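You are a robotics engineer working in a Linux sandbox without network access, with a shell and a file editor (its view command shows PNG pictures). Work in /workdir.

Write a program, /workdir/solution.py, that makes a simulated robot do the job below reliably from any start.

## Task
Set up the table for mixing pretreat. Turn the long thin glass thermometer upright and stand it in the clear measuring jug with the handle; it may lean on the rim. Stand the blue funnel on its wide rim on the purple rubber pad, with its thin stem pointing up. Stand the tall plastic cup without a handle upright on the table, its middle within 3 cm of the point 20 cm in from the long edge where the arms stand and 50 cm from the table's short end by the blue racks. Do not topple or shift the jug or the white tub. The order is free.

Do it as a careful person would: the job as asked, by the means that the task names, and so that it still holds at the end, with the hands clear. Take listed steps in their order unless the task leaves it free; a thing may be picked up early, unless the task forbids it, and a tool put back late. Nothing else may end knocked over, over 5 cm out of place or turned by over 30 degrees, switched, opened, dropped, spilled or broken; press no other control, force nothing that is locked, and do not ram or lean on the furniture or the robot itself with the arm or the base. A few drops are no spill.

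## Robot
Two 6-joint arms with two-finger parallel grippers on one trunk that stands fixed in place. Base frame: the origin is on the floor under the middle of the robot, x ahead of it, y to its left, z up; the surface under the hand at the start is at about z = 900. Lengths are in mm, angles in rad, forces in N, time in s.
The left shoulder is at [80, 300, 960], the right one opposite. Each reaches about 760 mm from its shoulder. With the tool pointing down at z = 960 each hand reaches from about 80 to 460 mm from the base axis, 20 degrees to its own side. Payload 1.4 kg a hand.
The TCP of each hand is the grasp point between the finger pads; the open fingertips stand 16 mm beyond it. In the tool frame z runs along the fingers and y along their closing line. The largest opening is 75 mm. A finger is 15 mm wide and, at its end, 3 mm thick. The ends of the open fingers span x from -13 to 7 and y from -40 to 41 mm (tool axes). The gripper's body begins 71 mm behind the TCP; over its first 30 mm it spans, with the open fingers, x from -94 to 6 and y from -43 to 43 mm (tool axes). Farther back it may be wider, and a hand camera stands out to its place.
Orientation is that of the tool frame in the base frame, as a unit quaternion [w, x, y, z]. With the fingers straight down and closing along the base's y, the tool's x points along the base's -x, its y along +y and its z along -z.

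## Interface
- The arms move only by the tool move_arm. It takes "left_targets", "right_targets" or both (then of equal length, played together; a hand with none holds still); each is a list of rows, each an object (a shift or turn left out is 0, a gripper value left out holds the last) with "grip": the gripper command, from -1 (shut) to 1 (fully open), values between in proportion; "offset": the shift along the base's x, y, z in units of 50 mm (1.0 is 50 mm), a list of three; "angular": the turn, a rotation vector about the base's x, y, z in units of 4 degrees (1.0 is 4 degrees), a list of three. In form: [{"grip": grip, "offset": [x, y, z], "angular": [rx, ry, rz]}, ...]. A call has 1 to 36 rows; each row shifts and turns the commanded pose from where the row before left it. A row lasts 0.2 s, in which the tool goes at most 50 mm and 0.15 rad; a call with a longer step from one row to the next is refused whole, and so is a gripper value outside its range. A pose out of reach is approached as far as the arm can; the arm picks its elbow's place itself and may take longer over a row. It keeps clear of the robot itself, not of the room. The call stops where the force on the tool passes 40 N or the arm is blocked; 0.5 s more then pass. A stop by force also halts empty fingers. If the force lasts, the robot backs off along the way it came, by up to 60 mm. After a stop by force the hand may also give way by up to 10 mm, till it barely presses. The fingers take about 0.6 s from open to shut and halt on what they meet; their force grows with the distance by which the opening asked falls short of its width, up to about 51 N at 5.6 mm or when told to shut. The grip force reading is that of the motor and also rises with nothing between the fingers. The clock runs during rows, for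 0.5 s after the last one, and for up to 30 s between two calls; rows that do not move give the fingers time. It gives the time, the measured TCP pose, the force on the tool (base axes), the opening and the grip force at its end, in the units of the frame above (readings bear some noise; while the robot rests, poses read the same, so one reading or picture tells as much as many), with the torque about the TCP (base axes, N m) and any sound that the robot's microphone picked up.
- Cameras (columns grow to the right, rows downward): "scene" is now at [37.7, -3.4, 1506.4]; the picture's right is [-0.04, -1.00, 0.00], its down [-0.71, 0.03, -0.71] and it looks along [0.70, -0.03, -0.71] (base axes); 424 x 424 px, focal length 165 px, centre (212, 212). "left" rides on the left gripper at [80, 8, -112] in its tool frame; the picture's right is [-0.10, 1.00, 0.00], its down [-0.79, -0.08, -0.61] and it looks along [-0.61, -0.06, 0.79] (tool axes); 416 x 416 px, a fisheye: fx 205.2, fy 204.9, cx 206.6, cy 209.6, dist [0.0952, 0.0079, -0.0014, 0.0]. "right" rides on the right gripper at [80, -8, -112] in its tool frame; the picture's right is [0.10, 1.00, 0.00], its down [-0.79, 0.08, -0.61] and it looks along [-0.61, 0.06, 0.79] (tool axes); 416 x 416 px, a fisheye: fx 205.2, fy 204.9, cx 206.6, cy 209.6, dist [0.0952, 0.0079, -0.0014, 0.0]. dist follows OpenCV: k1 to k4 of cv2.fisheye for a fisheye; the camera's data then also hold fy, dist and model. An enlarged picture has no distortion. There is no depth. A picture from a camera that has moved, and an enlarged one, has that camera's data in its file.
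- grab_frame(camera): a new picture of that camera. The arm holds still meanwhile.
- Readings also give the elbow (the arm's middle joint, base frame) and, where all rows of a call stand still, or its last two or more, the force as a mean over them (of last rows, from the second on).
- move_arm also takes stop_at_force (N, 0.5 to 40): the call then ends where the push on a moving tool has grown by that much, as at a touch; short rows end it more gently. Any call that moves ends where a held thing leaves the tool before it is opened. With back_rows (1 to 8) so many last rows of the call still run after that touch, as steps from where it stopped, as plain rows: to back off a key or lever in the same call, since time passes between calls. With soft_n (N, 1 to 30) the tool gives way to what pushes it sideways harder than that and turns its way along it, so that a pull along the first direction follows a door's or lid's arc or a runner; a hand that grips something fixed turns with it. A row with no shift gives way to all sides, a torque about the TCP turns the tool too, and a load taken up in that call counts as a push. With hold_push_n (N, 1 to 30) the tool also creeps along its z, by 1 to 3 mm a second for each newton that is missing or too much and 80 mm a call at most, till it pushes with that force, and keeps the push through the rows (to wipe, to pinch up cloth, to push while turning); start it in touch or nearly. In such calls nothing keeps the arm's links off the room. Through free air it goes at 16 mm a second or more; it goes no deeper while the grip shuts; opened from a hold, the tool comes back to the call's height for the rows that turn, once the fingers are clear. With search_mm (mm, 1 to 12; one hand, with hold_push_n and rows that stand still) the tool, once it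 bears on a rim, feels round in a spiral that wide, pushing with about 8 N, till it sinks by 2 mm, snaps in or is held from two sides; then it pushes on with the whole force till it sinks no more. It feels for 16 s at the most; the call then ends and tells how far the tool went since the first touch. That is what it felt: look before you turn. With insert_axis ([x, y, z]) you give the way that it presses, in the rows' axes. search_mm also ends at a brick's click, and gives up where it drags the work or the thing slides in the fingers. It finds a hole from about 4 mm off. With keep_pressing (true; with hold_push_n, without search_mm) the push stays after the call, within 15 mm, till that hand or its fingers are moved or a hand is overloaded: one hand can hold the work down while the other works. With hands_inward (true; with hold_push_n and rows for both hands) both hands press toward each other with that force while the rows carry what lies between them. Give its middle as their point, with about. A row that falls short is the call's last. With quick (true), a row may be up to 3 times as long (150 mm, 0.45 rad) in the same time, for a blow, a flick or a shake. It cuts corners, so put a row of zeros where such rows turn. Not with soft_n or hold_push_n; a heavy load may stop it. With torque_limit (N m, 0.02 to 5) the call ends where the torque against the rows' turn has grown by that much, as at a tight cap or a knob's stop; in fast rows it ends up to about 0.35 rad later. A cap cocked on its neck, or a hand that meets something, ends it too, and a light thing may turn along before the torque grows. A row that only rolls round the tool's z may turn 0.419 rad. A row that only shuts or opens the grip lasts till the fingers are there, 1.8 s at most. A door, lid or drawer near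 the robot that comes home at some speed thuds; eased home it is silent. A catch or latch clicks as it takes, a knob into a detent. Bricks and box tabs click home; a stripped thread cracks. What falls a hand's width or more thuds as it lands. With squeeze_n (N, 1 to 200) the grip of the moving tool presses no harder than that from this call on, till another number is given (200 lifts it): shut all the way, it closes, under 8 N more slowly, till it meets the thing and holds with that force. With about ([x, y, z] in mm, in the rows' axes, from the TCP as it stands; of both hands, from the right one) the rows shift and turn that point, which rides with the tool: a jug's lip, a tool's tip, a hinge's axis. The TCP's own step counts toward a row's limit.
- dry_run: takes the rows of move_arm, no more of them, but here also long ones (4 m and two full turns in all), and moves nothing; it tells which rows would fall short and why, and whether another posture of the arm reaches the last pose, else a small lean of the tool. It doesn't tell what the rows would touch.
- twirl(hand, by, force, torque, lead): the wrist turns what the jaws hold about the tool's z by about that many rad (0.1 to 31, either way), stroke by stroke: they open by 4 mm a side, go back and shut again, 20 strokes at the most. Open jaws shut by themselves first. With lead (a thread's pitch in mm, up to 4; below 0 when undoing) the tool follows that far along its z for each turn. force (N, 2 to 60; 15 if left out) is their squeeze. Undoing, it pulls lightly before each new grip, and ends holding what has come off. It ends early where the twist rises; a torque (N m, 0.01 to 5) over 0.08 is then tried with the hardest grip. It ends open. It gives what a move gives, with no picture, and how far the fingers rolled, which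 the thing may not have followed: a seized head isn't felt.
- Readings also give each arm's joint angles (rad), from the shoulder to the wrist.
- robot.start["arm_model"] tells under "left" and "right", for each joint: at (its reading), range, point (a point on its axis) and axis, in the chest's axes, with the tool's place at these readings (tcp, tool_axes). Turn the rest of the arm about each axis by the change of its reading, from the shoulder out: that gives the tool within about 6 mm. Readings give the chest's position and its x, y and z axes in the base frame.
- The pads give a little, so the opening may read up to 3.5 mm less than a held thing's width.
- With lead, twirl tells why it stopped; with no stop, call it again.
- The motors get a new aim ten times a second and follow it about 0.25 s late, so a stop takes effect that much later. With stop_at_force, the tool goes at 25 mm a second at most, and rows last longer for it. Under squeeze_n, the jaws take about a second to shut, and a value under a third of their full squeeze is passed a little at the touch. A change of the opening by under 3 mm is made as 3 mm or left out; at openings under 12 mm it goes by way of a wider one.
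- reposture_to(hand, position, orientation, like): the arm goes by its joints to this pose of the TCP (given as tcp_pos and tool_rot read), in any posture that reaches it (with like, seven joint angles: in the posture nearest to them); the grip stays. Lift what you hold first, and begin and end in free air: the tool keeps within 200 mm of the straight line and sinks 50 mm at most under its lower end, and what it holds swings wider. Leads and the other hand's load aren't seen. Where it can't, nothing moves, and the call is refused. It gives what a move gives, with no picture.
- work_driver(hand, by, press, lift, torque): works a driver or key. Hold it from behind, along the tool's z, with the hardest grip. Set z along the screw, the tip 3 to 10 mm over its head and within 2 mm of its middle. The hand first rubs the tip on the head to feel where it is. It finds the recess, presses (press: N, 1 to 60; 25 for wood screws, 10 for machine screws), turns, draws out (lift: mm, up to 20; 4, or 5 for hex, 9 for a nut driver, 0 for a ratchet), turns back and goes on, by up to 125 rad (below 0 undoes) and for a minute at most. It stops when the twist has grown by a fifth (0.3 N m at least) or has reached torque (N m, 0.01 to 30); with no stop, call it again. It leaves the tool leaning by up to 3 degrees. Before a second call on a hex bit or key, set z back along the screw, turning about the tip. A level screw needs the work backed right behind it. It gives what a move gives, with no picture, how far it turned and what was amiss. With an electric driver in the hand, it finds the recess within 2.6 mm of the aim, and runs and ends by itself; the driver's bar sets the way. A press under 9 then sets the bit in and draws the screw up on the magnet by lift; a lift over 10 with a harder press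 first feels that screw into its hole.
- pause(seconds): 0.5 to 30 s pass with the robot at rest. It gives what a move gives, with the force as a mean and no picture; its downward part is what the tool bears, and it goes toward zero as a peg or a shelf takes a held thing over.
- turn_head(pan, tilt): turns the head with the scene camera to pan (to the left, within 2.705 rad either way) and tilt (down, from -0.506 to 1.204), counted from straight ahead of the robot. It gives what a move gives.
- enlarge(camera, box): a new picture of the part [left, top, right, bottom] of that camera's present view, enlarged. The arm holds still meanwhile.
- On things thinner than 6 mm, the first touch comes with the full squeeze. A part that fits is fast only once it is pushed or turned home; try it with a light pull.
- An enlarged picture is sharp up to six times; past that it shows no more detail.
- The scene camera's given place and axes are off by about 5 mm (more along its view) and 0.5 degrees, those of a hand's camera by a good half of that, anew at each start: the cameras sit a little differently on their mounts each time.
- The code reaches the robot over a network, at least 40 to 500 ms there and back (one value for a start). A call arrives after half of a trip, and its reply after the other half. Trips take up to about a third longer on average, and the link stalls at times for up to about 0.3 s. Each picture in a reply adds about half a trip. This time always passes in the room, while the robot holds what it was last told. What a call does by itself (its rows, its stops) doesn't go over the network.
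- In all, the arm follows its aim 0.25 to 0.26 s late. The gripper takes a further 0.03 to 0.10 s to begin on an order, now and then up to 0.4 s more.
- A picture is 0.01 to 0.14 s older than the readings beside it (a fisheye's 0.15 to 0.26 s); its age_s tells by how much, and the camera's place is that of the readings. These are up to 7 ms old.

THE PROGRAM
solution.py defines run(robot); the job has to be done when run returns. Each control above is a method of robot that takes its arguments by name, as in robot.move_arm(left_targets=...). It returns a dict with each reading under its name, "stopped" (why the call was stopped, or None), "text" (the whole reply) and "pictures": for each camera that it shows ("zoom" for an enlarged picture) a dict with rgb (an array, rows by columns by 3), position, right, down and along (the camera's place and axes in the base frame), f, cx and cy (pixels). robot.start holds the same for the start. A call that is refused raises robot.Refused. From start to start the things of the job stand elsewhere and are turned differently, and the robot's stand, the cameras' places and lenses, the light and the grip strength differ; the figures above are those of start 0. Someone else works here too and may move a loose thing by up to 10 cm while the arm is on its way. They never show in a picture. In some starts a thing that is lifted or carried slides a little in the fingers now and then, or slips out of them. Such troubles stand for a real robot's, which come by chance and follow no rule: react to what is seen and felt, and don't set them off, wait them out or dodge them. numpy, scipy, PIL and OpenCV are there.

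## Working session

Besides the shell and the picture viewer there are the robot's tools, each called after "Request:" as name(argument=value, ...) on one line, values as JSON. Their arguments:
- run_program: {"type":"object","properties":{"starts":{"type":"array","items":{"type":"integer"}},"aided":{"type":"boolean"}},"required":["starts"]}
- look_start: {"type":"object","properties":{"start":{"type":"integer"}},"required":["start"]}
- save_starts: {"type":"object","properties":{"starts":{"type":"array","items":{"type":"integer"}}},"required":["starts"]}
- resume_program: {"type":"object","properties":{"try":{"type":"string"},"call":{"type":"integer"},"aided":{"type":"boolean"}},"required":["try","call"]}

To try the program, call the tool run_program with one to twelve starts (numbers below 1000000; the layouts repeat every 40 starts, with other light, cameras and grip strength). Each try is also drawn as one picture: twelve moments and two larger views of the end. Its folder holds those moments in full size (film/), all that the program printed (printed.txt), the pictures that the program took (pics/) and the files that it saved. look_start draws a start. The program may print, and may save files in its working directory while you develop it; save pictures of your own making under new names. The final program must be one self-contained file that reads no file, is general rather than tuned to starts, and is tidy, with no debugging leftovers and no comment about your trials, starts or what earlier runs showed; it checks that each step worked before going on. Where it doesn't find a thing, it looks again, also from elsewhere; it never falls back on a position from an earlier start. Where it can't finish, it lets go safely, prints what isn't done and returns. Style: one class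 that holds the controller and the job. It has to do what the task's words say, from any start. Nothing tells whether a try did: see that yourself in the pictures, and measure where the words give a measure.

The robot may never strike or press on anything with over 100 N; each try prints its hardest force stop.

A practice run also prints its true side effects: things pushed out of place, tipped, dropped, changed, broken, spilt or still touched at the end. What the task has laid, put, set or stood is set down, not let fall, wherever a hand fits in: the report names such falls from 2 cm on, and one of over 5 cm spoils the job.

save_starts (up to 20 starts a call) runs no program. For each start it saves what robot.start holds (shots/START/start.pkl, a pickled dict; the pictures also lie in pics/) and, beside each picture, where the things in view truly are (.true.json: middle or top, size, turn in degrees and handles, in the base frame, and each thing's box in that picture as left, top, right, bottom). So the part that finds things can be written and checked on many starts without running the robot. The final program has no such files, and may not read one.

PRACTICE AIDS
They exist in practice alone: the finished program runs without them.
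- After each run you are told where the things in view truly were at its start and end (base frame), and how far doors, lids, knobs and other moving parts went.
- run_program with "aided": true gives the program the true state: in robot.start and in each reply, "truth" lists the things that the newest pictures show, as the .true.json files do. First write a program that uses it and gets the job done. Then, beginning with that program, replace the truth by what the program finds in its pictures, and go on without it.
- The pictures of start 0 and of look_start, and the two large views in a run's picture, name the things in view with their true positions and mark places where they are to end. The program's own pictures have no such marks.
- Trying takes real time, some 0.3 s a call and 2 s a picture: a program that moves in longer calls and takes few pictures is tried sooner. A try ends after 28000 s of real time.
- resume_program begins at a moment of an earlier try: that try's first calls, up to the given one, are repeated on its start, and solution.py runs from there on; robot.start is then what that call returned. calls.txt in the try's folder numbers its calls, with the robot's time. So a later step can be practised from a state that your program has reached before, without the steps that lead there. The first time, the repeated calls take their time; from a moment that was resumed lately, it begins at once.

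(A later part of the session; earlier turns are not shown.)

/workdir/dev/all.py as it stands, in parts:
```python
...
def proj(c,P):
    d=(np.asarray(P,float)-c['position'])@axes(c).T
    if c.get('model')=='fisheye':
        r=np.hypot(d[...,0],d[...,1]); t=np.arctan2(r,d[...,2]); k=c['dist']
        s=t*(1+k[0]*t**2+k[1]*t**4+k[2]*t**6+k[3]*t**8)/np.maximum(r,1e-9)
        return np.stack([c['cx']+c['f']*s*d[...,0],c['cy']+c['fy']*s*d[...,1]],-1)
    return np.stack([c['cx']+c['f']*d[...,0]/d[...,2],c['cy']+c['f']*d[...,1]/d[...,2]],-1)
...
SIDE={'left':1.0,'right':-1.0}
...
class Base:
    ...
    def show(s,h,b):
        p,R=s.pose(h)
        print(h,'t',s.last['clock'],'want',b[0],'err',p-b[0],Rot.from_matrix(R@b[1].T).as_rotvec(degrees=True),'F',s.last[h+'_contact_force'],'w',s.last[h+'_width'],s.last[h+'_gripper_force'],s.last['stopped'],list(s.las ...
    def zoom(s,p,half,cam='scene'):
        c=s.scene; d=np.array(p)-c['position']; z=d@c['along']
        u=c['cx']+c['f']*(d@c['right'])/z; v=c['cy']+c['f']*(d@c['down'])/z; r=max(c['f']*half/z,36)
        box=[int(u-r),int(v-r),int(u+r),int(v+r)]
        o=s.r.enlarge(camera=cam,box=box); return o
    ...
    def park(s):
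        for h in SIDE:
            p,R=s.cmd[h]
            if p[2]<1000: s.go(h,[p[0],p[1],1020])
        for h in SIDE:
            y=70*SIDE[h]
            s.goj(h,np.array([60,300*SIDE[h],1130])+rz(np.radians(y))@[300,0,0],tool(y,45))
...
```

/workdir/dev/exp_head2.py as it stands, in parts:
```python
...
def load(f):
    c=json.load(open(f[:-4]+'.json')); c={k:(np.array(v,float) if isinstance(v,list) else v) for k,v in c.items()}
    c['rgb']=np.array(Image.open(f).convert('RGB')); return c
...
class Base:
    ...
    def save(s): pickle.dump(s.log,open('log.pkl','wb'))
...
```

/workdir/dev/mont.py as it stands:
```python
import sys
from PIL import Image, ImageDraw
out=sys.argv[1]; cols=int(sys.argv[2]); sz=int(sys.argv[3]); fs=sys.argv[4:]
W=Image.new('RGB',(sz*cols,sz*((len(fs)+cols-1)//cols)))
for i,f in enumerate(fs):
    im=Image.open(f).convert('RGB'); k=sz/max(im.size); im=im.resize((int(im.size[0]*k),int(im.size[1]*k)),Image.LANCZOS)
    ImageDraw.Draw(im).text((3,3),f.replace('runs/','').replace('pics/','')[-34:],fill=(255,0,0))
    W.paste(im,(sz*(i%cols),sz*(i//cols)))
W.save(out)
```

```bash
cd /workdir; sed -n '/^def run/,$p' runs/009_start30/solution.py; grep -n "TRY" runs/00[6-9]*/printed.txt; sed -n '/^def run/,$p' runs/008_start22/solution.py; grep -v "^left" runs/008_start22/printed.txt | cut -c1-200 | tail -30;  grep -v "^left" runs/009_start30/printed.txt | cut -c1-200 | head -20
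```

```text
def run(robot):
    b=Base(robot); b.watch=[]; b.park(); T=b.truth()
    h='left'; corner=np.array([400,500,900.]); b.show=lambda *a:None; b.jerr=lambda *a:None
    def cup(): 
        t=b.truth()['plastic cup']; print('     cup',t['centre'],t['yaw'],t['tilt'],'w',b.last[h+'_width'],b.last[h+'_gripper_force'],'tcp',b.pose(h)[0]); return np.array(t['centre'])
    first=True
    for hh,tilt,sq in ((58,23,8),(72,18,8),(85,14,8),(85,14,3),(100,10,8),(120,10,8)):
        print('TRY',hh,tilt,sq)
        c=cup(); d=c[:2]-[60,300]; y=np.degrees(np.arctan2(d[1],d[0])); u=np.append(d/np.linalg.norm(d),0); R=tool(y,tilt); c[2]=900+hh
        if first: b.goj(h,c-u*130+[0,0,130],R); first=False
        b.go(h,c-u*75+[0,0,20],R,grip=1); x=handfit(b,h,corner)
        if np.linalg.norm(cup()[:2]-c[:2])>5: print('moved'); continue
        e=x[:3]-u*(x[:3]@u)
        b.settle(h,c-u*55-e,R,tol=2); x=handfit(b,h,corner); e=x[:3]-u*(x[:3]@u)
        for d in range(44,10,-4):
            t=c-u*d-e
            if ik(h,t,R) is None: break
            b.settle(h,t,R,n=2); c1=cup()
            if np.linalg.norm(c1[:2]-c[:2])>2.5: break
        handfit(b,h,corner)
        b.grip(h,-1,squeeze_n=sq); cup()
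        if b.last[h+'_width']>40:
            p=b.pose(h)[0]
            b.go(h,b.cmd[h][0]+[0,0,30],step=6); cup()
            b.go(h,b.cmd[h][0]-u*15,step=10); b.last=robot.pause(seconds=8); cup()
            b.settle(h,p-u*15,R,tol=2); cup()
        b.grip(h,1); cup()
        b.go(h,b.cmd[h][0]-u*30+[0,0,10],step=10)
    b.save()
runs/009_start30/printed.txt:5:TRY 58 23 8
runs/009_start30/printed.txt:18:TRY 72 18 8
runs/009_start30/printed.txt:33:TRY 85 14 8
runs/009_start30/printed.txt:44:TRY 85 14 3
runs/009_start30/printed.txt:52:TRY 100 10 8
runs/009_start30/printed.txt:61:TRY 120 10 8
def run(robot):
    b=Base(robot); b.watch=['plastic cup']; b.park(); T=b.truth()
    h='left'; corner=np.array([400,300,900.])
    def plan(T):
        c=np.array(T['plastic cup']['centre']); d=c[:2]-[60,300]; y=np.degrees(np.arctan2(d[1],d[0])); u=np.append(d/np.linalg.norm(d),0)
        return np.array([c[0],c[1],979.]),u,tool(y,15)
    c,u,R=plan(T)
    b.goj(h,c-u*200+[0,0,130],R); b.jerr(h); b.go(h,c-u*100+[0,0,10],R); b.jerr(h); T=b.truth(); x=handfit(b,h,corner)
    c,u,R=plan(T); e=x[:3]-u*(x[:3]@u)
    b.go(h,c-u*60-e,R); b.jerr(h); b.settle(h,c-u*60-e,R); T=b.truth(); x=handfit(b,h,corner)
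    c0=np.array(T['plastic cup']['centre'])
    for d in range(44,10,-4):
        t=c-u*d-e
        if ik(h,t,R) is None: break
        b.settle(h,t,R,n=2); T=b.truth()
        if np.linalg.norm(c0-T['plastic cup']['centre'])>2.5: break
    handfit(b,h,corner)
    b.grip(h,-1,squeeze_n=8); b.truth(); handfit(b,h,corner)
    b.go(h,b.cmd[h][0]-u*20+[0,0,30],step=6); b.jerr(h); b.truth()
    b.go(h,c-u*120+[0,0,30],step=15); b.jerr(h); b.truth(); b.snap(h)
    for k in range(3):
        b.last=robot.pause(seconds=5); b.show(h,b.cmd[h]); b.truth()
    b.go(h,c-u*120-e-[0,0,6],step=6); b.jerr(h); b.truth()
    b.grip(h,1); b.truth()
    b.save()
right t 9.3 want [ 162.61 -581.91 1130.  ] err [-2.31  0.51 -1.5 ] [ 0.33  0.23 -0.24] F [1.8, -1.6, 4.0] w 74.9 0.1 None []
    plastic cup [827.0, 170.0, 970.0] 42.0 0 [900.0, 1040.0]
    q [-0.17  0.33  1.47  0.04  0.    0.  ] lag mrad [  1. -10.  15.   4.   1.  -1.]
    q [-0.17  0.8   1.21 -0.18 -0.   -0.  ] lag mrad [-0. -8. -4. 23.  2. -1.]
    plastic cup [827.0, 170.0, 970.0] 42.0 0 [900.0, 1040.0]
FIT [-9.19  2.3  13.58  0.96 -2.95 -1.04] 0.54 true tcp [ 717.11  188.9  1004.28] cam z 934.9754286650648 cup in tool [-24.88   1.9  108.67]
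    q [-0.17  1.03  0.88 -0.08 -0.   -0.  ] lag mrad [ -0. -17.   6.  -3.   0.  -1.]
    q [-0.17  1.04  0.9  -0.11 -0.   -0.  ] lag mrad [ -0. -16. -10.  10.  -1.  -2.]
    q [-0.17  1.04  0.92 -0.13 -0.   -0.  ] lag mrad [  0. -14. -10.  12.   1.  -1.]
    plastic cup [827.0, 170.0, 970.0] 42.0 0 [900.0, 1040.0]
FIT [-8.88  2.78 13.77  0.97 -2.88 -0.25] 0.56 true tcp [758.72 182.18 977.07] cam z 904.941161477155 cup in tool [-14.04  -0.31  67.93]
    q [-0.17  1.15  0.7  -0.01 -0.   -0.  ] lag mrad [ -0. -20.  13. -10.  -1.  -2.]
    plastic cup [827.0, 170.0, 970.0] 42.0 0 [900.0, 1040.0]
    q [-0.17  1.19  0.61  0.03 -0.   -0.  ] lag mrad [ -0. -15.   7.  -9.  -1.  -2.]
    plastic cup [827.0, 170.0, 970.0] 42.0 0 [900.0, 1040.0]
    q [-0.17  1.23  0.53  0.07 -0.   -0.  ] lag mrad [  1. -24.  29. -18.   1.  -1.]
    plastic cup [827.0, 170.0, 970.0] 42.0 0 [900.0, 1040.0]
FIT [-12.02   3.3   13.05   0.98  -2.79  -0.17] 0.51 true tcp [778.48 179.1  976.45] cam z 904.3185821803298 cup in tool [-10.    -0.73  48.34]
    plastic cup [843.0, 165.0, 970.0] 57.0 0 [900.0, 1040.0]
FIT [-15.2    3.86  13.33   0.96  -2.8   -0.88] 0.46 true tcp [775.7  179.66 978.23] cam z 905.9365413350808 cup in tool [-13.89  -2.17  67.43]
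    q [-0.17  1.05  0.77  0.02 -0.   -0.  ] lag mrad [  3.  15.  -8. -10.   1.  -1.]
    plastic cup [843.0, 165.0, 970.0] 57.0 0 [900.0, 1040.0]
    q [-0.17  0.7   1.31 -0.17 -0.   -0.  ] lag mrad [ 1. 12. -5.  5. -1. -0.]
    plastic cup [843.0, 165.0, 970.0] 57.0 0 [900.0, 1040.0]
    plastic cup [843.0, 165.0, 970.0] 57.0 0 [900.0, 1040.0]
    plastic cup [843.0, 165.0, 970.0] 57.0 0 [900.0, 1040.0]
    plastic cup [843.0, 165.0, 970.0] 57.0 0 [900.0, 1040.0]
    q [-0.17  0.75  1.41 -0.34 -0.   -0.  ] lag mrad [  2. -18.  -5.  11.   2.  -1.]
    plastic cup [843.0, 165.0, 970.0] 57.0 0 [900.0, 1040.0]
    plastic cup [843.0, 165.0, 970.0] 57.0 0 [900.0, 1040.0]
right t 2.7 want [ 306.9 -300.4 1020. ] err [-0.9 -0.3 -3.8] [-0.11  0.46 -0.11] F [-2.9, 0.2, -3.5] w 75.0 0.1 None []
right t 8.3 want [ 162.61 -581.91 1130.  ] err [1.29 0.61 0.2 ] [0.29 0.29 0.35] F [2.0, -2.7, 5.1] w 75.0 0.0 None []
TRY 58 23 8
     cup [758.0, 364.0, 970.0] 134.0 0 w 75.0 0.0 tcp [ 162.8  580.4 1127.5]
FIT [-5.5  -1.13  0.15 -4.99 -0.35  2.33] 0.48 true tcp [675.2  356.37 981.35] cam z 936.9343100223431 cup in tool [-33.07  -3.41  76.21]
     cup [758.0, 364.0, 970.0] 134.0 0 w 75.0 0.0 tcp [680.7 357.5 981.2]
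FIT [-5.66 -0.29 -4.49 -5.08  0.2   2.16] 0.46 true tcp [696.34 359.51 953.41] cam z 910.1035625364071 cup in tool [-24.92  -3.56  56.46]
     cup [758.0, 364.0, 970.0] 134.0 0 w 75.0 0.1 tcp [716.1 360.1 964.6]
     cup [758.0, 364.0, 970.0] 134.0 0 w 75.0 0.1 tcp [716.4 360.1 962.4]
     cup [758.0, 364.0, 970.0] 134.0 0 w 75.0 0.0 tcp [722.1 360.4 960.2]
     cup [759.0, 365.0, 970.0] 136.0 0 w 75.0 0.0 tcp [726.5 361.1 962.5]
     cup [761.0, 365.0, 970.0] 137.0 0 w 75.0 0.0 tcp [729.8 361.3 962.3]
FIT [-6.35  0.47 -4.55 -4.94 -0.11  1.16] 0.32 true tcp [723.45 361.77 957.75] cam z 911.4971665738077 cup in tool [-14.6   -0.95  34.74]
     cup [790.0, 368.0, 970.0] 141.0 0 w 0.0 3.7 tcp [730.  361.4 962.5]
     cup [790.0, 368.0, 970.0] 141.0 0 w 75.0 0.0 tcp [730.  361.3 962.5]
TRY 72 18 8
     cup [790.0, 368.0, 970.0] 141.0 0 w 75.0 0.0 tcp [701.6 358.4 957.7]
FIT [ -6.27  -0.51 -11.33  -5.17   0.88   1.35] 0.53 true tcp [706.13 360.79 967.67] cam z 917.4546225953677 cup in tool [-30.35  -2.46  78.47]
     cup [790.0, 368.0, 970.0] 141.0 0 w 75.0 0.2 tcp [712.4 361.3 979. ]
FIT [-3.64 -1.08 -5.42 -5.2  -0.01  2.14] 0.51 true tcp [731.06 361.12 974.78] cam z 917.7576280598828 cup in tool [-18.74  -0.61  56.3 ]
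```

```bash
cd /workdir; cat dev/all.py > solution.py; cat >> solution.py <<'E'

def run(robot):
    b=Base(robot); b.park()
    for h in SIDE:
        p,R=b.cmd[h]; x,y,z,w=Rot.from_matrix(R).as_quat()
        b.last=robot.reposture_to(hand=h,position=list(p),orientation=[w,x,y,z]); b.show(h,(p,R))
    print(b.last['text'][:600])
    robot.turn_head(pan=0,tilt=0.75)
    o=robot.grab_frame(camera='scene'); b.scene=o['pictures']['scene']; T=o['truth']
    c={k:(np.array(v) if isinstance(v,list) else v) for k,v in b.scene.items()}
    top=int(proj(c,[1150,0,1000])[1]); tiles=[]
    for v in (top,top+140):
        for u in (2,142,282):
            v=min(v,284)
            tiles.append(robot.enlarge(camera='scene',box=[u,v,u+140,v+140])['pictures']['zoom'])
    Z={}
    for t in T:
        if t['name'] in ('lab thermometer','measuring jug','funnel','plastic cup'):
            Z[t['name']]=b.zoom(t['centre'],180 if 'ther' in t['name'] else 130)['pictures']['zoom']
    pickle.dump(dict(scene=b.scene,truth=T,tiles=tiles,zoom=Z),open('survey.pkl','wb'))
E
```

```text
(no output)
```

Request:
run_program(starts=[0,1], aided=true)

```text
start 0: the program ran to its end; ended at 16 s after 16 calls; force stops 0; side effects: none; picture: runs/011_start0/film.png
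truly, at the start (base frame, mm): lab thermometer middle [449.0, -94.0, 905.0], turned -45.0 degrees; measuring jug middle [621.0, -336.0, 972.0], turned -3.0 degrees; funnel middle [686.0, -15.0, 962.0], turned -116.0 degrees; rubber pad middle [500.0, 301.0, 906.0], turned 146.0 degrees; plastic cup middle [677.0, 376.0, 970.0], turned -126.0 degrees; white table far end top [680.0, -20.0, 900.0], turned 0.0 degrees; white ink tub middle [963.0, 170.0, 954.0], turned -148.0 degrees; sleeve hoop middle [427.0, -604.0, 989.0], turned -16.0 degrees; sleeve hoop middle [443.0, -610.0, 974.0], turned 0.0 degrees; bar clamp middle [322.0, -804.0, 791.0], turned 0.0 degrees; sleeve platen middle [473.0, -809.0, 941.0], turned 0.0 degrees
truly, at the end (base frame, mm): lab thermometer middle [449.0, -94.0, 905.0], turned -45.0 degrees; measuring jug middle [621.0, -336.0, 972.0], turned -3.0 degrees; funnel middle [686.0, -15.0, 962.0], turned -116.0 degrees; rubber pad middle [500.0, 301.0, 906.0], turned 146.0 degrees; plastic cup middle [677.0, 376.0, 970.0], turned -126.0 degrees; white table far end top [680.0, -20.0, 900.0], turned 0.0 degrees; white ink tub middle [963.0, 170.0, 954.0], turned -148.0 degrees; sleeve hoop middle [427.0, -604.0, 989.0], turned -16.0 degrees; bar clamp middle [322.0, -804.0, 791.0], turned 0.0 degrees; sleeve hoop middle [443.0, -610.0, 974.0], turned 0.0 degrees; sleeve platen middle [473.0, -809.0, 941.0], turned 0.0 degrees; clamp jaw middle [259.0, -804.0, 774.0], slid to 0.5 (shut 0.0, open -105.0)
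truly, parts that move: clamp jaw slides from 0 (shut) to -105 (open) mm: 0.5 at the start, 0.5 to 0.5 on the way, 0.5 at the end
left t 2.9 want [ 162.61  581.91 1130.  ] err [ 1.69 -0.41 -1.6 ] [-0.5   0.14 -0.34] F [0.8, -0.8, -2.4] w 75.0 0.1 None []
right t 6.2 want [ 162.61 -581.91 1130.  ] err [-0.41  0.81 -0.2 ] [0.31 0.46 0.56] F [1.5, 0.2, -0.2] w 75.0 0.1 None []
left t 7.3 want [ 162.61  581.91 1130.  ] err [ 0.79 -0.11 -1.5 ] [-0.49  0.23 -0.13] F [1.2, 0.3, 0.2] w 75.0 0.0 None []
right t 8.4 want [ 162.61 -581.91 1130.  ] err [-0.61  0.81 -0.2 ] [0.22 0.52 0.53] F [0.9, -0.7, 1.0] w 75.0 0.0 None []
clock: 8.4
left_tcp_pos: [163.4, 581.8, 1128.5]
left_tool_rot: [0.31, -0.53, 0.758, 0.218]
left_contact_force: [1.4, 0.6, 0.7]
left_torque: [0.03, 0.03, 0.02]
left_width: 75.0
left_gripper_force: 0.0
left_joint angles: [-1.218, -0.305, 0.0, 1.625, 1.045, 1.574, 0.002]
left_elbow: [40.0, 244.1, 1212.0]
right_tcp_pos: [162.0, -581.1, 1129.8]
right_tool_rot: [0.31, 0.526, 0.761, -0.219]
right_contact_force: [0.9, -0.7, 1.0]
right_torque: [0.03, 0.02, -0.03]
right_width: 75.0
right_gripper_force: 0.0
right_joint angles: [-1.22, -0.307, 0.0, 1.623, 1.049, 1.571, -0.01]
right_elbow: [38.8, -244.2, 1

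start 1: the program ran to its end; ended at 15 s after 18 calls; force stops 0; side effects: none; picture: runs/011_start1/film.png
truly, at the start (base frame, mm): lab thermometer middle [433.0, -57.0, 905.0], turned -91.0 degrees; measuring jug middle [575.0, -323.0, 972.0], turned -55.0 degrees; funnel middle [743.0, 10.0, 962.0], turned 103.0 degrees; rubber pad middle [491.0, 287.0, 906.0], turned -82.0 degrees; plastic cup middle [678.0, 287.0, 970.0], turned 92.0 degrees; white table far end top [780.0, -120.0, 900.0], turned 0.0 degrees; white ink tub middle [951.0, 19.0, 954.0], turned 156.0 degrees
truly, at the end (base frame, mm): lab thermometer middle [433.0, -57.0, 905.0], turned -91.0 degrees; measuring jug middle [575.0, -323.0, 972.0], turned -55.0 degrees; funnel middle [743.0, 10.0, 962.0], turned 103.0 degrees; rubber pad middle [491.0, 287.0, 906.0], turned -82.0 degrees; plastic cup middle [678.0, 287.0, 970.0], turned 92.0 degrees; white table far end top [780.0, -120.0, 900.0], turned 0.0 degrees; white ink tub middle [951.0, 19.0, 954.0], turned 156.0 degrees; sleeve hoop middle [527.0, -704.0, 989.0], turned -16.0 degrees; sleeve hoop middle [543.0, -710.0, 974.0], turned 0.0 degrees; bar clamp middle [422.0, -904.0, 791.0], turned 0.0 degrees
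left t 1.4 want [ 306.6  300.7 1020. ] err [-1.  -0.1 -6. ] [0.   0.69 0.  ] F [-3.4, -0.3, -3.1] w 75.0 0.1 None []
right t 2.9 want [ 308.  -299.8 1020. ] err [-0.7  0.5 -2.7] [-0.    0.34  0.11] F [-3.2, -0.1, -2.6] w 75.0 0.1 None []
left t 5.8 want [ 162.61  581.91 1130.  ] err [ 1.39 -0.51 -0.3 ] [-0.43  0.52 -0.01] F [1.3, 0.9, 0.9] w 75.0 0.1 None []
right t 8.8 want [ 162.61 -581.91 1130.  ] err [ 0.49  2.91 -4.7 ] [0.53 0.04 0.76] F [1.8, -0.3, 0.8] w 75.0 0.0 None []
left t 9.7 want [ 162.61  581.91 1130.  ] err [ 0.29 -0.61 -0.9 ] [-0.41  0.23  0.05] F [1.6, 2.1, 3.0] w 75.0 0.1 None []
right t 10.6 want [ 162.61 -581.91 1130.  ] err [ 1.09  1.41 -1.4 ] [0.05 0.02 0.45] F [-1.2, 2.3, -3.3] w 75.0 0.0 None []
clock: 10.6
left_tcp_pos: [162.8, 581.3, 1129.0]
left_tool_rot: [0.31, -0.531, 0.758, 0.218]
left_contact_force: [1.4, 0.9, 3.1]
left_torque: [-0.08, 0.04, 0.1]
left_width: 75.0
left_gripper_force: 0.0
left_joint angles: [-1.218, -0.305, 0.0, 1.623, 1.047, 1.574, 0.003]
left_elbow: [39.1, 244.0, 1212.1]
right_tcp_pos: [163.7, -580.5, 1128.6]
right_tool_rot: [0.314, 0.527, 0.759, -0.218]
right_contact_force: [-1.2, 2.3, -3.3]
right_torque: [-0.04, 0.04, 0.06]
right_width: 75.0
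right_gripper_force: 0.0
right_joint angles: [-1.22, -0.314, 0.0, 1.635, 1.038, 1.566, -0.005]
right_elbow: [39.1, -242
```

```bash
cd /workdir; sed -i 's/^    b=Base(robot); b.park()$/    b=Base(robot); b.show=lambda *a:None; b.park()/; /print(b.last\[.text.\]/d' solution.py; tail -18 solution.py | head -6; python3 dev/mont.py m.png 3 424 $(ls runs/011_start0/pics/*zoom.png | head -6)
```

```text
def run(robot):
    b=Base(robot); b.show=lambda *a:None; b.park()
    for h in SIDE:
        p,R=b.cmd[h]; x,y,z,w=Rot.from_matrix(R).as_quat()
        b.last=robot.reposture_to(hand=h,position=list(p),orientation=[w,x,y,z]); b.show(h,(p,R))
    robot.turn_head(pan=0,tilt=0.75)
```

Request:
run_program(starts=[2,3,4,11,15,17,18,22,23,26,28,37], aided=true)

```text
start 2: the program ran to its end; ended at 12 s after 16 calls; force stops 0; side effects: none; picture: runs/012_start2/film.png
truly, at the start (base frame, mm): lab thermometer middle [666.0, -251.0, 905.0], turned 178.0 degrees; measuring jug middle [452.0, -507.0, 972.0], turned -53.0 degrees; funnel middle [681.0, -100.0, 962.0], turned 97.0 degrees; rubber pad middle [541.0, 85.0, 906.0], turned 104.0 degrees; plastic cup middle [815.0, 185.0, 970.0], turned 56.0 degrees; white table far end top [680.0, -220.0, 900.0], turned 0.0 degrees; white ink tub middle [920.0, -127.0, 954.0], turned 86.0 degrees; sleeve hoop middle [427.0, -804.0, 989.0], turned -16.0 degrees; sleeve hoop middle [443.0, -810.0, 974.0], turned 0.0 degrees
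truly, at the end (base frame, mm): lab thermometer middle [666.0, -251.0, 905.0], turned 178.0 degrees; measuring jug middle [452.0, -507.0, 972.0], turned -53.0 degrees; funnel middle [681.0, -100.0, 962.0], turned 97.0 degrees; rubber pad middle [541.0, 85.0, 906.0], turned 104.0 degrees; plastic cup middle [815.0, 185.0, 970.0], turned 56.0 degrees; white table far end top [680.0, -220.0, 900.0], turned 0.0 degrees; white ink tub middle [920.0, -127.0, 954.0], turned 86.0 degrees; sleeve hoop middle [427.0, -804.0, 989.0], turned -16.0 degrees; sleeve hoop middle [443.0, -810.0, 974.0], turned 0.0 degrees

start 3: the program ran to its end; ended at 14 s after 16 calls; force stops 0; side effects: none; picture: runs/012_start3/film.png
truly, at the start (base frame, mm): lab thermometer middle [425.0, 23.0, 905.0], turned 78.0 degrees; measuring jug middle [374.0, -219.0, 972.0], turned 7.0 degrees; funnel middle [583.0, 103.0, 962.0], turned 93.0 degrees; rubber pad middle [425.0, 329.0, 906.0], turned -111.0 degrees; plastic cup middle [669.0, 311.0, 970.0], turned -103.0 degrees; white table far end top [680.0, 80.0, 900.0], turned 0.0 degrees; white ink tub middle [803.0, 178.0, 954.0], turned 50.0 degrees; sleeve hoop middle [427.0, -504.0, 989.0], turned -16.0 degrees; sleeve hoop middle [443.0, -510.0, 974.0], turned 0.0 degrees; bar clamp middle [322.0, -704.0, 791.0], turned 0.0 degrees; sleeve platen middle [473.0, -709.0, 941.0], turned 0.0 degrees; clamp jaw middle [259.0, -704.0, 774.0], slid to 0.5 (shut 0.0, open -105.0)
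truly, at the end (base frame, mm): lab thermometer middle [425.0, 23.0, 905.0], turned 78.0 degrees; measuring jug middle [374.0, -219.0, 972.0], turned 7.0 degrees; funnel middle [583.0, 103.0, 962.0], turned 93.0 degrees; rubber pad middle [425.0, 329.0, 906.0], turned -111.0 degrees; plastic cup middle [669.0, 311.0, 970.0], turned -103.0 degrees; white table far end top [680.0, 80.0, 900.0], turned 0.0 degrees; white ink tub middle [803.0, 178.0, 954.0], turned 50.0 degrees; bar clamp middle [322.0, -704.0, 791.0], turned 0.0 degrees; sleeve hoop middle [427.0, -504.0, 989.0], turned -16.0 degrees; sleeve hoop middle [443.0, -510.0, 974.0], turned 0.0 degrees; sleeve platen middle [473.0, -709.0, 941.0], turned 0.0 degrees; clamp jaw middle [259.0, -704.0, 774.0], slid to 0.5 (shut 0.0, open -105.0)
truly, parts that move: clamp jaw slides from 0 (shut) to -105 (open) mm: 0.5 at the start, 0.5 to 0.5 on the way, 0.5 at the end

start 4: the program ran to its end; ended at 11 s after 16 calls; force stops 0; side effects: none; picture: runs/012_start4/film.png
truly, at the start (base frame, mm): lab thermometer middle [401.0, 24.0, 905.0], turned -41.0 degrees; measuring jug middle [418.0, -301.0, 972.0], turned 174.0 degrees; funnel middle [724.0, 66.0, 962.0], turned -31.0 degrees; rubber pad middle [550.0, 225.0, 906.0], turned -104.0 degrees; plastic cup middle [717.0, 353.0, 970.0], turned -21.0 degrees; white table far end top [680.0, -20.0, 900.0], turned 0.0 degrees; white ink tub middle [800.0, 221.0, 954.0], turned 170.0 degrees; sleeve hoop middle [427.0, -604.0, 989.0], turned -16.0 degrees; sleeve hoop middle [443.0, -610.0, 974.0], turned 0.0 degrees; bar clamp middle [322.0, -804.0, 791.0], turned 0.0 degrees; sleeve platen middle [473.0, -809.0, 941.0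], turned 0.0 degrees
truly, at the end (base frame, mm): lab thermometer middle [401.0, 24.0, 905.0], turned -41.0 degrees; measuring jug middle [418.0, -301.0, 972.0], turned 174.0 degrees; funnel middle [724.0, 66.0, 962.0], turned -31.0 degrees; rubber pad middle [550.0, 225.0, 906.0], turned -104.0 degrees; plastic cup middle [717.0, 353.0, 970.0], turned -21.0 degrees; white table far end top [680.0, -20.0, 900.0], turned 0.0 degrees; white ink tub middle [800.0, 221.0, 954.0], turned 170.0 degrees; sleeve hoop middle [427.0, -604.0, 989.0], turned -16.0 degrees; bar clamp middle [322.0, -804.0, 791.0], turned 0.0 degrees; sleeve hoop middle [443.0, -610.0, 974.0], turned 0.0 degrees; sleeve platen middle [473.0, -809.0, 941.0], turned 0.0 degrees; clamp jaw middle [259.0, -804.0, 774.0], slid to 0.5 (shut 0.0, open -105.0)
truly, parts that move: clamp jaw slides from 0 (shut) to -105 (open) mm: 0.5 at the start, 0.5 to 0.5 on the way, 0.5 at the end

start 11: the program ran to its end; ended at 13 s after 16 calls; force stops 0; side effects: none; picture: runs/012_start11/film.png
truly, at the start (base frame, mm): lab thermometer middle [431.0, 5.0, 905.0], turned 88.0 degrees; measuring jug middle [377.0, -337.0, 972.0], turned 18.0 degrees; funnel middle [597.0, -20.0, 962.0], turned 96.0 degrees; rubber pad middle [397.0, 258.0, 906.0], turned 79.0 degrees; plastic cup middle [643.0, 285.0, 970.0], turned -94.0 degrees; white table far end top [680.0, -20.0, 900.0], turned 0.0 degrees; white ink tub middle [687.0, 140.0, 954.0], turned 62.0 degrees; sleeve hoop middle [427.0, -604.0, 989.0], turned -16.0 degrees; sleeve hoop middle [443.0, -610.0, 974.0], turned 0.0 degrees; bar clamp middle [322.0, -804.0, 791.0], turned 0.0 degrees; sleeve platen middle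 [473.0, -809.0, 941.0], turned 0.0 degrees; lid middle [687.0, 140.0, 1006.0], turned 62.0 degrees
truly, at the end (base frame, mm): lab thermometer middle [431.0, 5.0, 905.0], turned 88.0 degrees; measuring jug middle [377.0, -337.0, 972.0], turned 18.0 degrees; funnel middle [597.0, -20.0, 962.0], turned 96.0 degrees; rubber pad middle [397.0, 258.0, 906.0], turned 79.0 degrees; plastic cup middle [643.0, 285.0, 970.0], turned -94.0 degrees; white table far end top [680.0, -20.0, 900.0], turned 0.0 degrees; white ink tub middle [687.0, 140.0, 954.0], turned 62.0 degrees; bar clamp middle [322.0, -804.0, 791.0], turned 0.0 degrees; sleeve hoop middle [427.0, -604.0, 989.0], turned -16.0 degrees; sleeve hoop middle [443.0, -610.0, 974.0], turned 0.0 degrees; sleeve platen middle [473.0, -809.0, 941.0], turned 0.0 degrees; clamp jaw middle [259.0, -804.0, 774.0], slid to 0.5 (shut 0.0, open -105.0)
truly, parts that move: clamp jaw slides from 0 (shut) to -105 (open) mm: 0.5 at the start, 0.5 to 0.5 on the way, 0.5 at the end

start 15: the program ran to its end; ended at 13 s after 16 calls; force stops 0; side effects: none; picture: runs/012_start15/film.png
truly, at the start (base frame, mm): lab thermometer middle [469.0, 17.0, 905.0], turned -121.0 degrees; measuring jug middle [655.0, -335.0, 972.0], turned 70.0 degrees; funnel middle [788.0, -82.0, 962.0], turned 58.0 degrees; rubber pad middle [579.0, 265.0, 906.0], turned 39.0 degrees; plastic cup middle [746.0, 116.0, 970.0], turned 175.0 degrees; white table far end top [680.0, -120.0, 900.0], turned 0.0 degrees; white ink tub middle [1025.0, -9.0, 954.0], turned 68.0 degrees; sleeve hoop middle [427.0, -704.0, 989.0], turned -16.0 degrees; sleeve hoop middle [443.0, -710.0, 974.0], turned 0.0 degrees; bar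 clamp middle [322.0, -904.0, 791.0], turned 0.0 degrees
truly, at the end (base frame, mm): lab thermometer middle [469.0, 17.0, 905.0], turned -121.0 degrees; measuring jug middle [655.0, -335.0, 972.0], turned 70.0 degrees; funnel middle [788.0, -82.0, 962.0], turned 58.0 degrees; rubber pad middle [579.0, 265.0, 906.0], turned 39.0 degrees; plastic cup middle [746.0, 116.0, 970.0], turned 175.0 degrees; white table far end top [680.0, -120.0, 900.0], turned 0.0 degrees; white ink tub middle [1025.0, -9.0, 954.0], turned 68.0 degrees; sleeve hoop middle [427.0, -704.0, 989.0], turned -16.0 degrees; sleeve hoop middle [443.0, -710.0, 974.0], turned 0.0 degrees; bar clamp middle [322.0, -904.0, 791.0], turned 0.0 degrees

start 17: the program ran to its end; ended at 18 s after 18 calls; force stops 0; side effects: none; picture: runs/012_start17/film.png
truly, at the start (base frame, mm): lab thermometer middle [507.0, -211.0, 905.0], turned 78.0 degrees; measuring jug middle [693.0, -313.0, 972.0], turned 112.0 degrees; funnel middle [710.0, -85.0, 962.0], turned 41.0 degrees; rubber pad middle [640.0, 201.0, 906.0], turned -94.0 degrees; plastic cup middle [797.0, 100.0, 970.0], turned 0.0 degrees; white table far end top [730.0, -170.0, 900.0], turned 0.0 degrees; white ink tub middle [1040.0, -100.0, 954.0], turned -23.0 degrees
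truly, at the end (base frame, mm): lab thermometer middle [507.0, -211.0, 905.0], turned 78.0 degrees; measuring jug middle [693.0, -313.0, 972.0], turned 112.0 degrees; funnel middle [710.0, -85.0, 962.0], turned 41.0 degrees; rubber pad middle [640.0, 201.0, 906.0], turned -94.0 degrees; plastic cup middle [797.0, 100.0, 970.0], turned 0.0 degrees; white table far end top [730.0, -170.0, 900.0], turned 0.0 degrees; white ink tub middle [1040.0, -100.0, 954.0], turned -23.0 degrees; sleeve hoop middle [477.0, -754.0, 989.0], turned -16.0 degrees; sleeve hoop middle [493.0, -760.0, 974.0], turned 0.0 degrees

start 18: the program ran to its end; ended at 10 s after 16 calls; force stops 0; side effects: none; picture: runs/012_start18/film.png
truly, at the start (base frame, mm): lab thermometer middle [420.0, -6.0, 905.0], turned 32.0 degrees; measuring jug middle [437.0, -333.0, 972.0], turned 174.0 degrees; funnel middle [667.0, -29.0, 962.0], turned 85.0 degrees; rubber pad middle [436.0, 292.0, 906.0], turned 65.0 degrees; plastic cup middle [628.0, 327.0, 970.0], turned 3.0 degrees; white ink tub middle [729.0, 126.0, 954.0], turned 112.0 degrees; sleeve hoop middle [427.0, -604.0, 989.0], turned -16.0 degrees; sleeve hoop middle [443.0, -610.0, 974.0], turned 0.0 degrees; bar clamp middle [322.0, -804.0, 791.0], turned 0.0 degrees; sleeve platen middle [473.0, -809.0, 941.0], turned 0.0 degrees; clamp jaw middle [259.0, -804.0, 774.0], slid to 0.5 (shut 0.0, open -105.0)
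truly, at the end (base frame, mm): lab thermometer middle [420.0, -6.0, 905.0], turned 32.0 degrees; measuring jug middle [437.0, -333.0, 972.0], turned 174.0 degrees; funnel middle [667.0, -29.0, 962.0], turned 85.0 degrees; rubber pad middle [436.0, 292.0, 906.0], turned 65.0 degrees; plastic cup middle [628.0, 327.0, 970.0], turned 3.0 degrees; white ink tub middle [729.0, 126.0, 954.0], turned 112.0 degrees; bar clamp middle [322.0, -804.0, 791.0], turned 0.0 degrees; sleeve hoop middle [427.0, -604.0, 989.0], turned -16.0 degrees; sleeve hoop middle [443.0, -610.0, 974.0], turned 0.0 degrees; sleeve platen middle [473.0, -809.0, 941.0], turned 0.0 degrees; clamp jaw middle [259.0, -804.0, 774.0], slid to 0.5 (shut 0.0, open -105.0)
truly, parts that move: clamp jaw slides from 0 (shut) to -105 (open) mm: 0.5 at the start, 0.5 to 0.5 on the way, 0.5 at the end

start 22: the program ran to its end; ended at 19 s after 18 calls; force stops 0; side effects: none; picture: runs/012_start22/film.png
truly, at the start (base frame, mm): lab thermometer middle [477.0, -67.0, 905.0], turned -118.0 degrees; measuring jug middle [547.0, -429.0, 972.0], turned -144.0 degrees; funnel middle [802.0, -131.0, 962.0], turned 79.0 degrees; rubber pad middle [477.0, 209.0, 906.0], turned -57.0 degrees; plastic cup middle [827.0, 170.0, 970.0], turned 42.0 degrees; white table far end top [780.0, -220.0, 900.0], turned 0.0 degrees; white ink tub middle [977.0, 41.0, 954.0], turned 60.0 degrees
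truly, at the end (base frame, mm): lab thermometer middle [477.0, -67.0, 905.0], turned -118.0 degrees; measuring jug middle [547.0, -429.0, 972.0], turned -144.0 degrees; funnel middle [802.0, -131.0, 962.0], turned 79.0 degrees; rubber pad middle [477.0, 209.0, 906.0], turned -57.0 degrees; plastic cup middle [827.0, 170.0, 970.0], turned 42.0 degrees; white table far end top [780.0, -220.0, 900.0], turned 0.0 degrees; white ink tub middle [977.0, 41.0, 954.0], turned 60.0 degrees

start 23: the program ran to its end; ended at 10 s after 16 calls; force stops 0; side effects: none; picture: runs/012_start23/film.png
truly, at the start (base frame, mm): lab thermometer middle [437.0, -204.0, 905.0], turned -132.0 degrees; measuring jug middle [501.0, -494.0, 972.0], turned -5.0 degrees; funnel middle [830.0, -271.0, 962.0], turned 62.0 degrees; rubber pad middle [516.0, 132.0, 906.0], turned -90.0 degrees; plastic cup middle [796.0, 115.0, 970.0], turned 32.0 degrees; white table far end top [680.0, -220.0, 900.0], turned 0.0 degrees; white ink tub middle [1006.0, -31.0, 954.0], turned 98.0 degrees; sleeve hoop middle [427.0, -804.0, 989.0], turned -16.0 degrees; sleeve hoop middle [443.0, -810.0, 974.0], turned 0.0 degrees
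truly, at the end (base frame, mm): lab thermometer middle [437.0, -204.0, 905.0], turned -132.0 degrees; measuring jug middle [501.0, -494.0, 972.0], turned -5.0 degrees; funnel middle [830.0, -271.0, 962.0], turned 62.0 degrees; rubber pad middle [516.0, 132.0, 906.0], turned -90.0 degrees; plastic cup middle [796.0, 115.0, 970.0], turned 32.0 degrees; white table far end top [680.0, -220.0, 900.0], turned 0.0 degrees; white ink tub middle [1006.0, -31.0, 954.0], turned 98.0 degrees; sleeve hoop middle [427.0, -804.0, 989.0], turned -16.0 degrees; sleeve hoop middle [443.0, -810.0, 974.0], turned 0.0 degrees

start 26: the program ran to its end; ended at 16 s after 18 calls; force stops 0; side effects: none; picture: runs/012_start26/film.png
truly, at the start (base frame, mm): lab thermometer middle [478.0, 28.0, 905.0], turned 107.0 degrees; measuring jug middle [492.0, -340.0, 972.0], turned -122.0 degrees; funnel middle [683.0, -75.0, 962.0], turned -106.0 degrees; rubber pad middle [627.0, 180.0, 906.0], turned 128.0 degrees; plastic cup middle [831.0, 288.0, 970.0], turned -80.0 degrees; white table far end top [780.0, -120.0, 900.0], turned 0.0 degrees; white ink tub middle [932.0, -11.0, 954.0], turned -90.0 degrees
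truly, at the end (base frame, mm): lab thermometer middle [478.0, 28.0, 905.0], turned 107.0 degrees; measuring jug middle [492.0, -340.0, 972.0], turned -122.0 degrees; funnel middle [683.0, -75.0, 962.0], turned -106.0 degrees; rubber pad middle [627.0, 180.0, 906.0], turned 128.0 degrees; plastic cup middle [831.0, 288.0, 970.0], turned -80.0 degrees; white table far end top [780.0, -120.0, 900.0], turned 0.0 degrees; white ink tub middle [932.0, -11.0, 954.0], turned -90.0 degrees; sleeve hoop middle [527.0, -704.0, 989.0], turned -16.0 degrees; sleeve hoop middle [543.0, -710.0, 974.0], turned 0.0 degrees; bar clamp middle [422.0, -904.0, 791.0], turned 0.0 degrees

start 28: the program ran to its end; ended at 12 s after 18 calls; force stops 0; side effects: none; picture: runs/012_start28/film.png
truly, at the start (base frame, mm): lab thermometer middle [491.0, -91.0, 905.0], turned 48.0 degrees; measuring jug middle [668.0, -318.0, 972.0], turned 7.0 degrees; funnel middle [796.0, -84.0, 962.0], turned 141.0 degrees; rubber pad middle [566.0, 330.0, 906.0], turned 177.0 degrees; plastic cup middle [708.0, 95.0, 970.0], turned -114.0 degrees; white table far end top [730.0, -70.0, 900.0], turned 0.0 degrees; white ink tub middle [916.0, 133.0, 954.0], turned -178.0 degrees; sleeve hoop middle [477.0, -654.0, 989.0], turned -16.0 degrees; sleeve hoop middle [493.0, -660.0, 974.0], turned 0.0 degrees
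truly, at the end (base frame, mm): lab thermometer middle [491.0, -91.0, 905.0], turned 48.0 degrees; measuring jug middle [668.0, -318.0, 972.0], turned 7.0 degrees; funnel middle [796.0, -84.0, 962.0], turned 141.0 degrees; rubber pad middle [566.0, 330.0, 906.0], turned 177.0 degrees; plastic cup middle [708.0, 95.0, 970.0], turned -114.0 degrees; white table far end top [730.0, -70.0, 900.0], turned 0.0 degrees; white ink tub middle [916.0, 133.0, 954.0], turned -178.0 degrees; sleeve hoop middle [477.0, -654.0, 989.0], turned -16.0 degrees; bar clamp middle [372.0, -854.0, 791.0], turned 0.0 degrees; sleeve hoop middle [493.0, -660.0, 974.0], turned 0.0 degrees

start 37: the program ran to its end; ended at 12 s after 18 calls; force stops 0; side effects: none; picture: runs/012_start37/film.png
truly, at the start (base frame, mm): lab thermometer middle [516.0, 0.0, 905.0], turned -148.0 degrees; measuring jug middle [574.0, -373.0, 972.0], turned 119.0 degrees; funnel middle [765.0, 2.0, 962.0], turned -178.0 degrees; rubber pad middle [505.0, 199.0, 906.0], turned 43.0 degrees; plastic cup middle [786.0, 141.0, 970.0], turned -7.0 degrees; white table far end top [780.0, -220.0, 900.0], turned 0.0 degrees; white ink tub middle [952.0, -15.0, 954.0], turned 54.0 degrees
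truly, at the end (base frame, mm): lab thermometer middle [516.0, 0.0, 905.0], turned -148.0 degrees; measuring jug middle [574.0, -373.0, 972.0], turned 119.0 degrees; funnel middle [765.0, 2.0, 962.0], turned -178.0 degrees; rubber pad middle [505.0, 199.0, 906.0], turned 43.0 degrees; plastic cup middle [786.0, 141.0, 970.0], turned -7.0 degrees; white table far end top [780.0, -220.0, 900.0], turned 0.0 degrees; white ink tub middle [952.0, -15.0, 954.0], turned 54.0 degrees; sleeve hoop middle [527.0, -804.0, 989.0], turned -16.0 degrees
```

View /workdir/m.png

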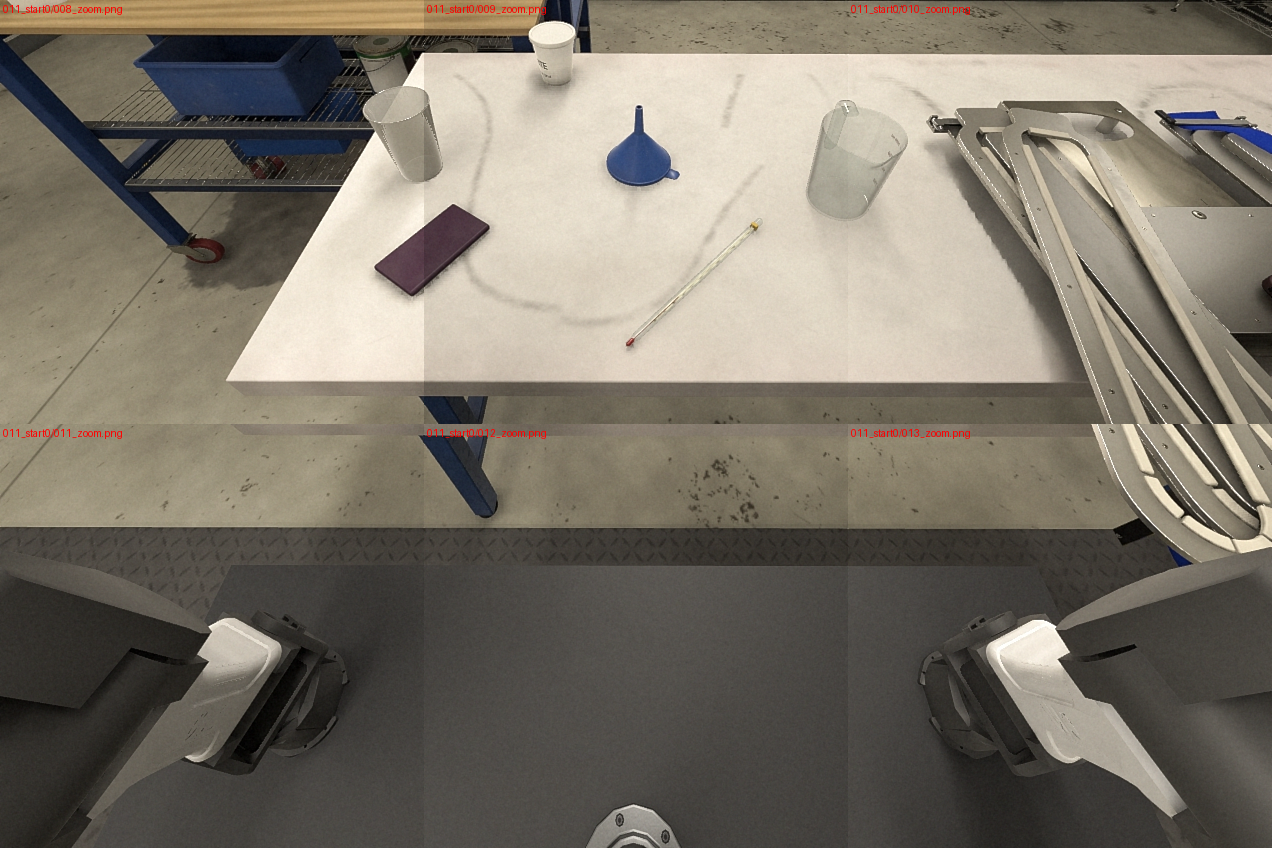

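```bash
cd /workdir; cat > dev/s1.py <<'E'
import sys,glob,pickle; sys.path.insert(0,'dev')
from fit import *
def arr(c): return {k:(np.array(v,float) if isinstance(v,list) else v) for k,v in c.items()}
def mosaic(tiles,F=500):
    c=dict(tiles[0]); W,H=1300,620; c.update(f=F,cx=W/2,cy=H/2-30)
    acc=np.zeros((H,W,3),np.float32); wt=np.zeros((H,W),np.float32)
    for t in tiles:
        k=F/t['f']; M=np.array([[k,0,c['cx']-k*t['cx']+(k-1)/2],[0,k,c['cy']-k*t['cy']+(k-1)/2]])
        im=cv2.warpAffine(t['rgb'].astype(np.float32),M,(W,H),borderMode=cv2.BORDER_REPLICATE); w=cv2.warpAffine(np.ones((424,424),np.float32),M,(W,H))
        acc+=im*w[...,None]; wt+=w
    c['rgb']=(acc/np.maximum(wt,1e-3)[...,None]).astype(np.uint8); return c
if __name__=='__main__':
    out=[]
    for f in sorted(glob.glob('runs/01[12]_*/survey.pkl')):
        d=pickle.load(open(f,'rb')); T=[arr(t) for t in d['tiles']]
        if len(out)==0: print({k:v for k,v in T[0].items() if k!='rgb'},{k:v for k,v in d['scene'].items() if k!='rgb'})
        im=mosaic(T)['rgb'][60:500,150:1150].copy(); cv2.putText(im,f[9:-11],(5,430),0,0.8,(255,0,0),2); out.append(cv2.resize(im,None,fx=.5,fy=.5,interpolation=cv2.INTER_AREA))
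    out+=[out[0]*0]
    Image.fromarray(np.vstack([np.hstack(out[i:i+3]) for i in range(0,15,3)])).save('m.png')
E
python3 dev/s1.py
```

```text
{'position': array([  39.5,    0.1, 1509.5]), 'right': array([ 0., -1.,  0.]), 'down': array([-0.68, -0.  , -0.73]), 'along': array([ 0.73,  0.  , -0.68]), 'f': 499.8, 'cx': 636.0, 'cy': 166.6, 'age_s': 0.027} {'position': array([  39.5,    0.1, 1509.5]), 'right': array([ 0., -1.,  0.]), 'down': array([-0.68, -0.  , -0.73]), 'along': array([ 0.73,  0.  , -0.68]), 'f': 165.0, 'cx': 212.0, 'cy': 212.0, 'age_s': 0.034}
```

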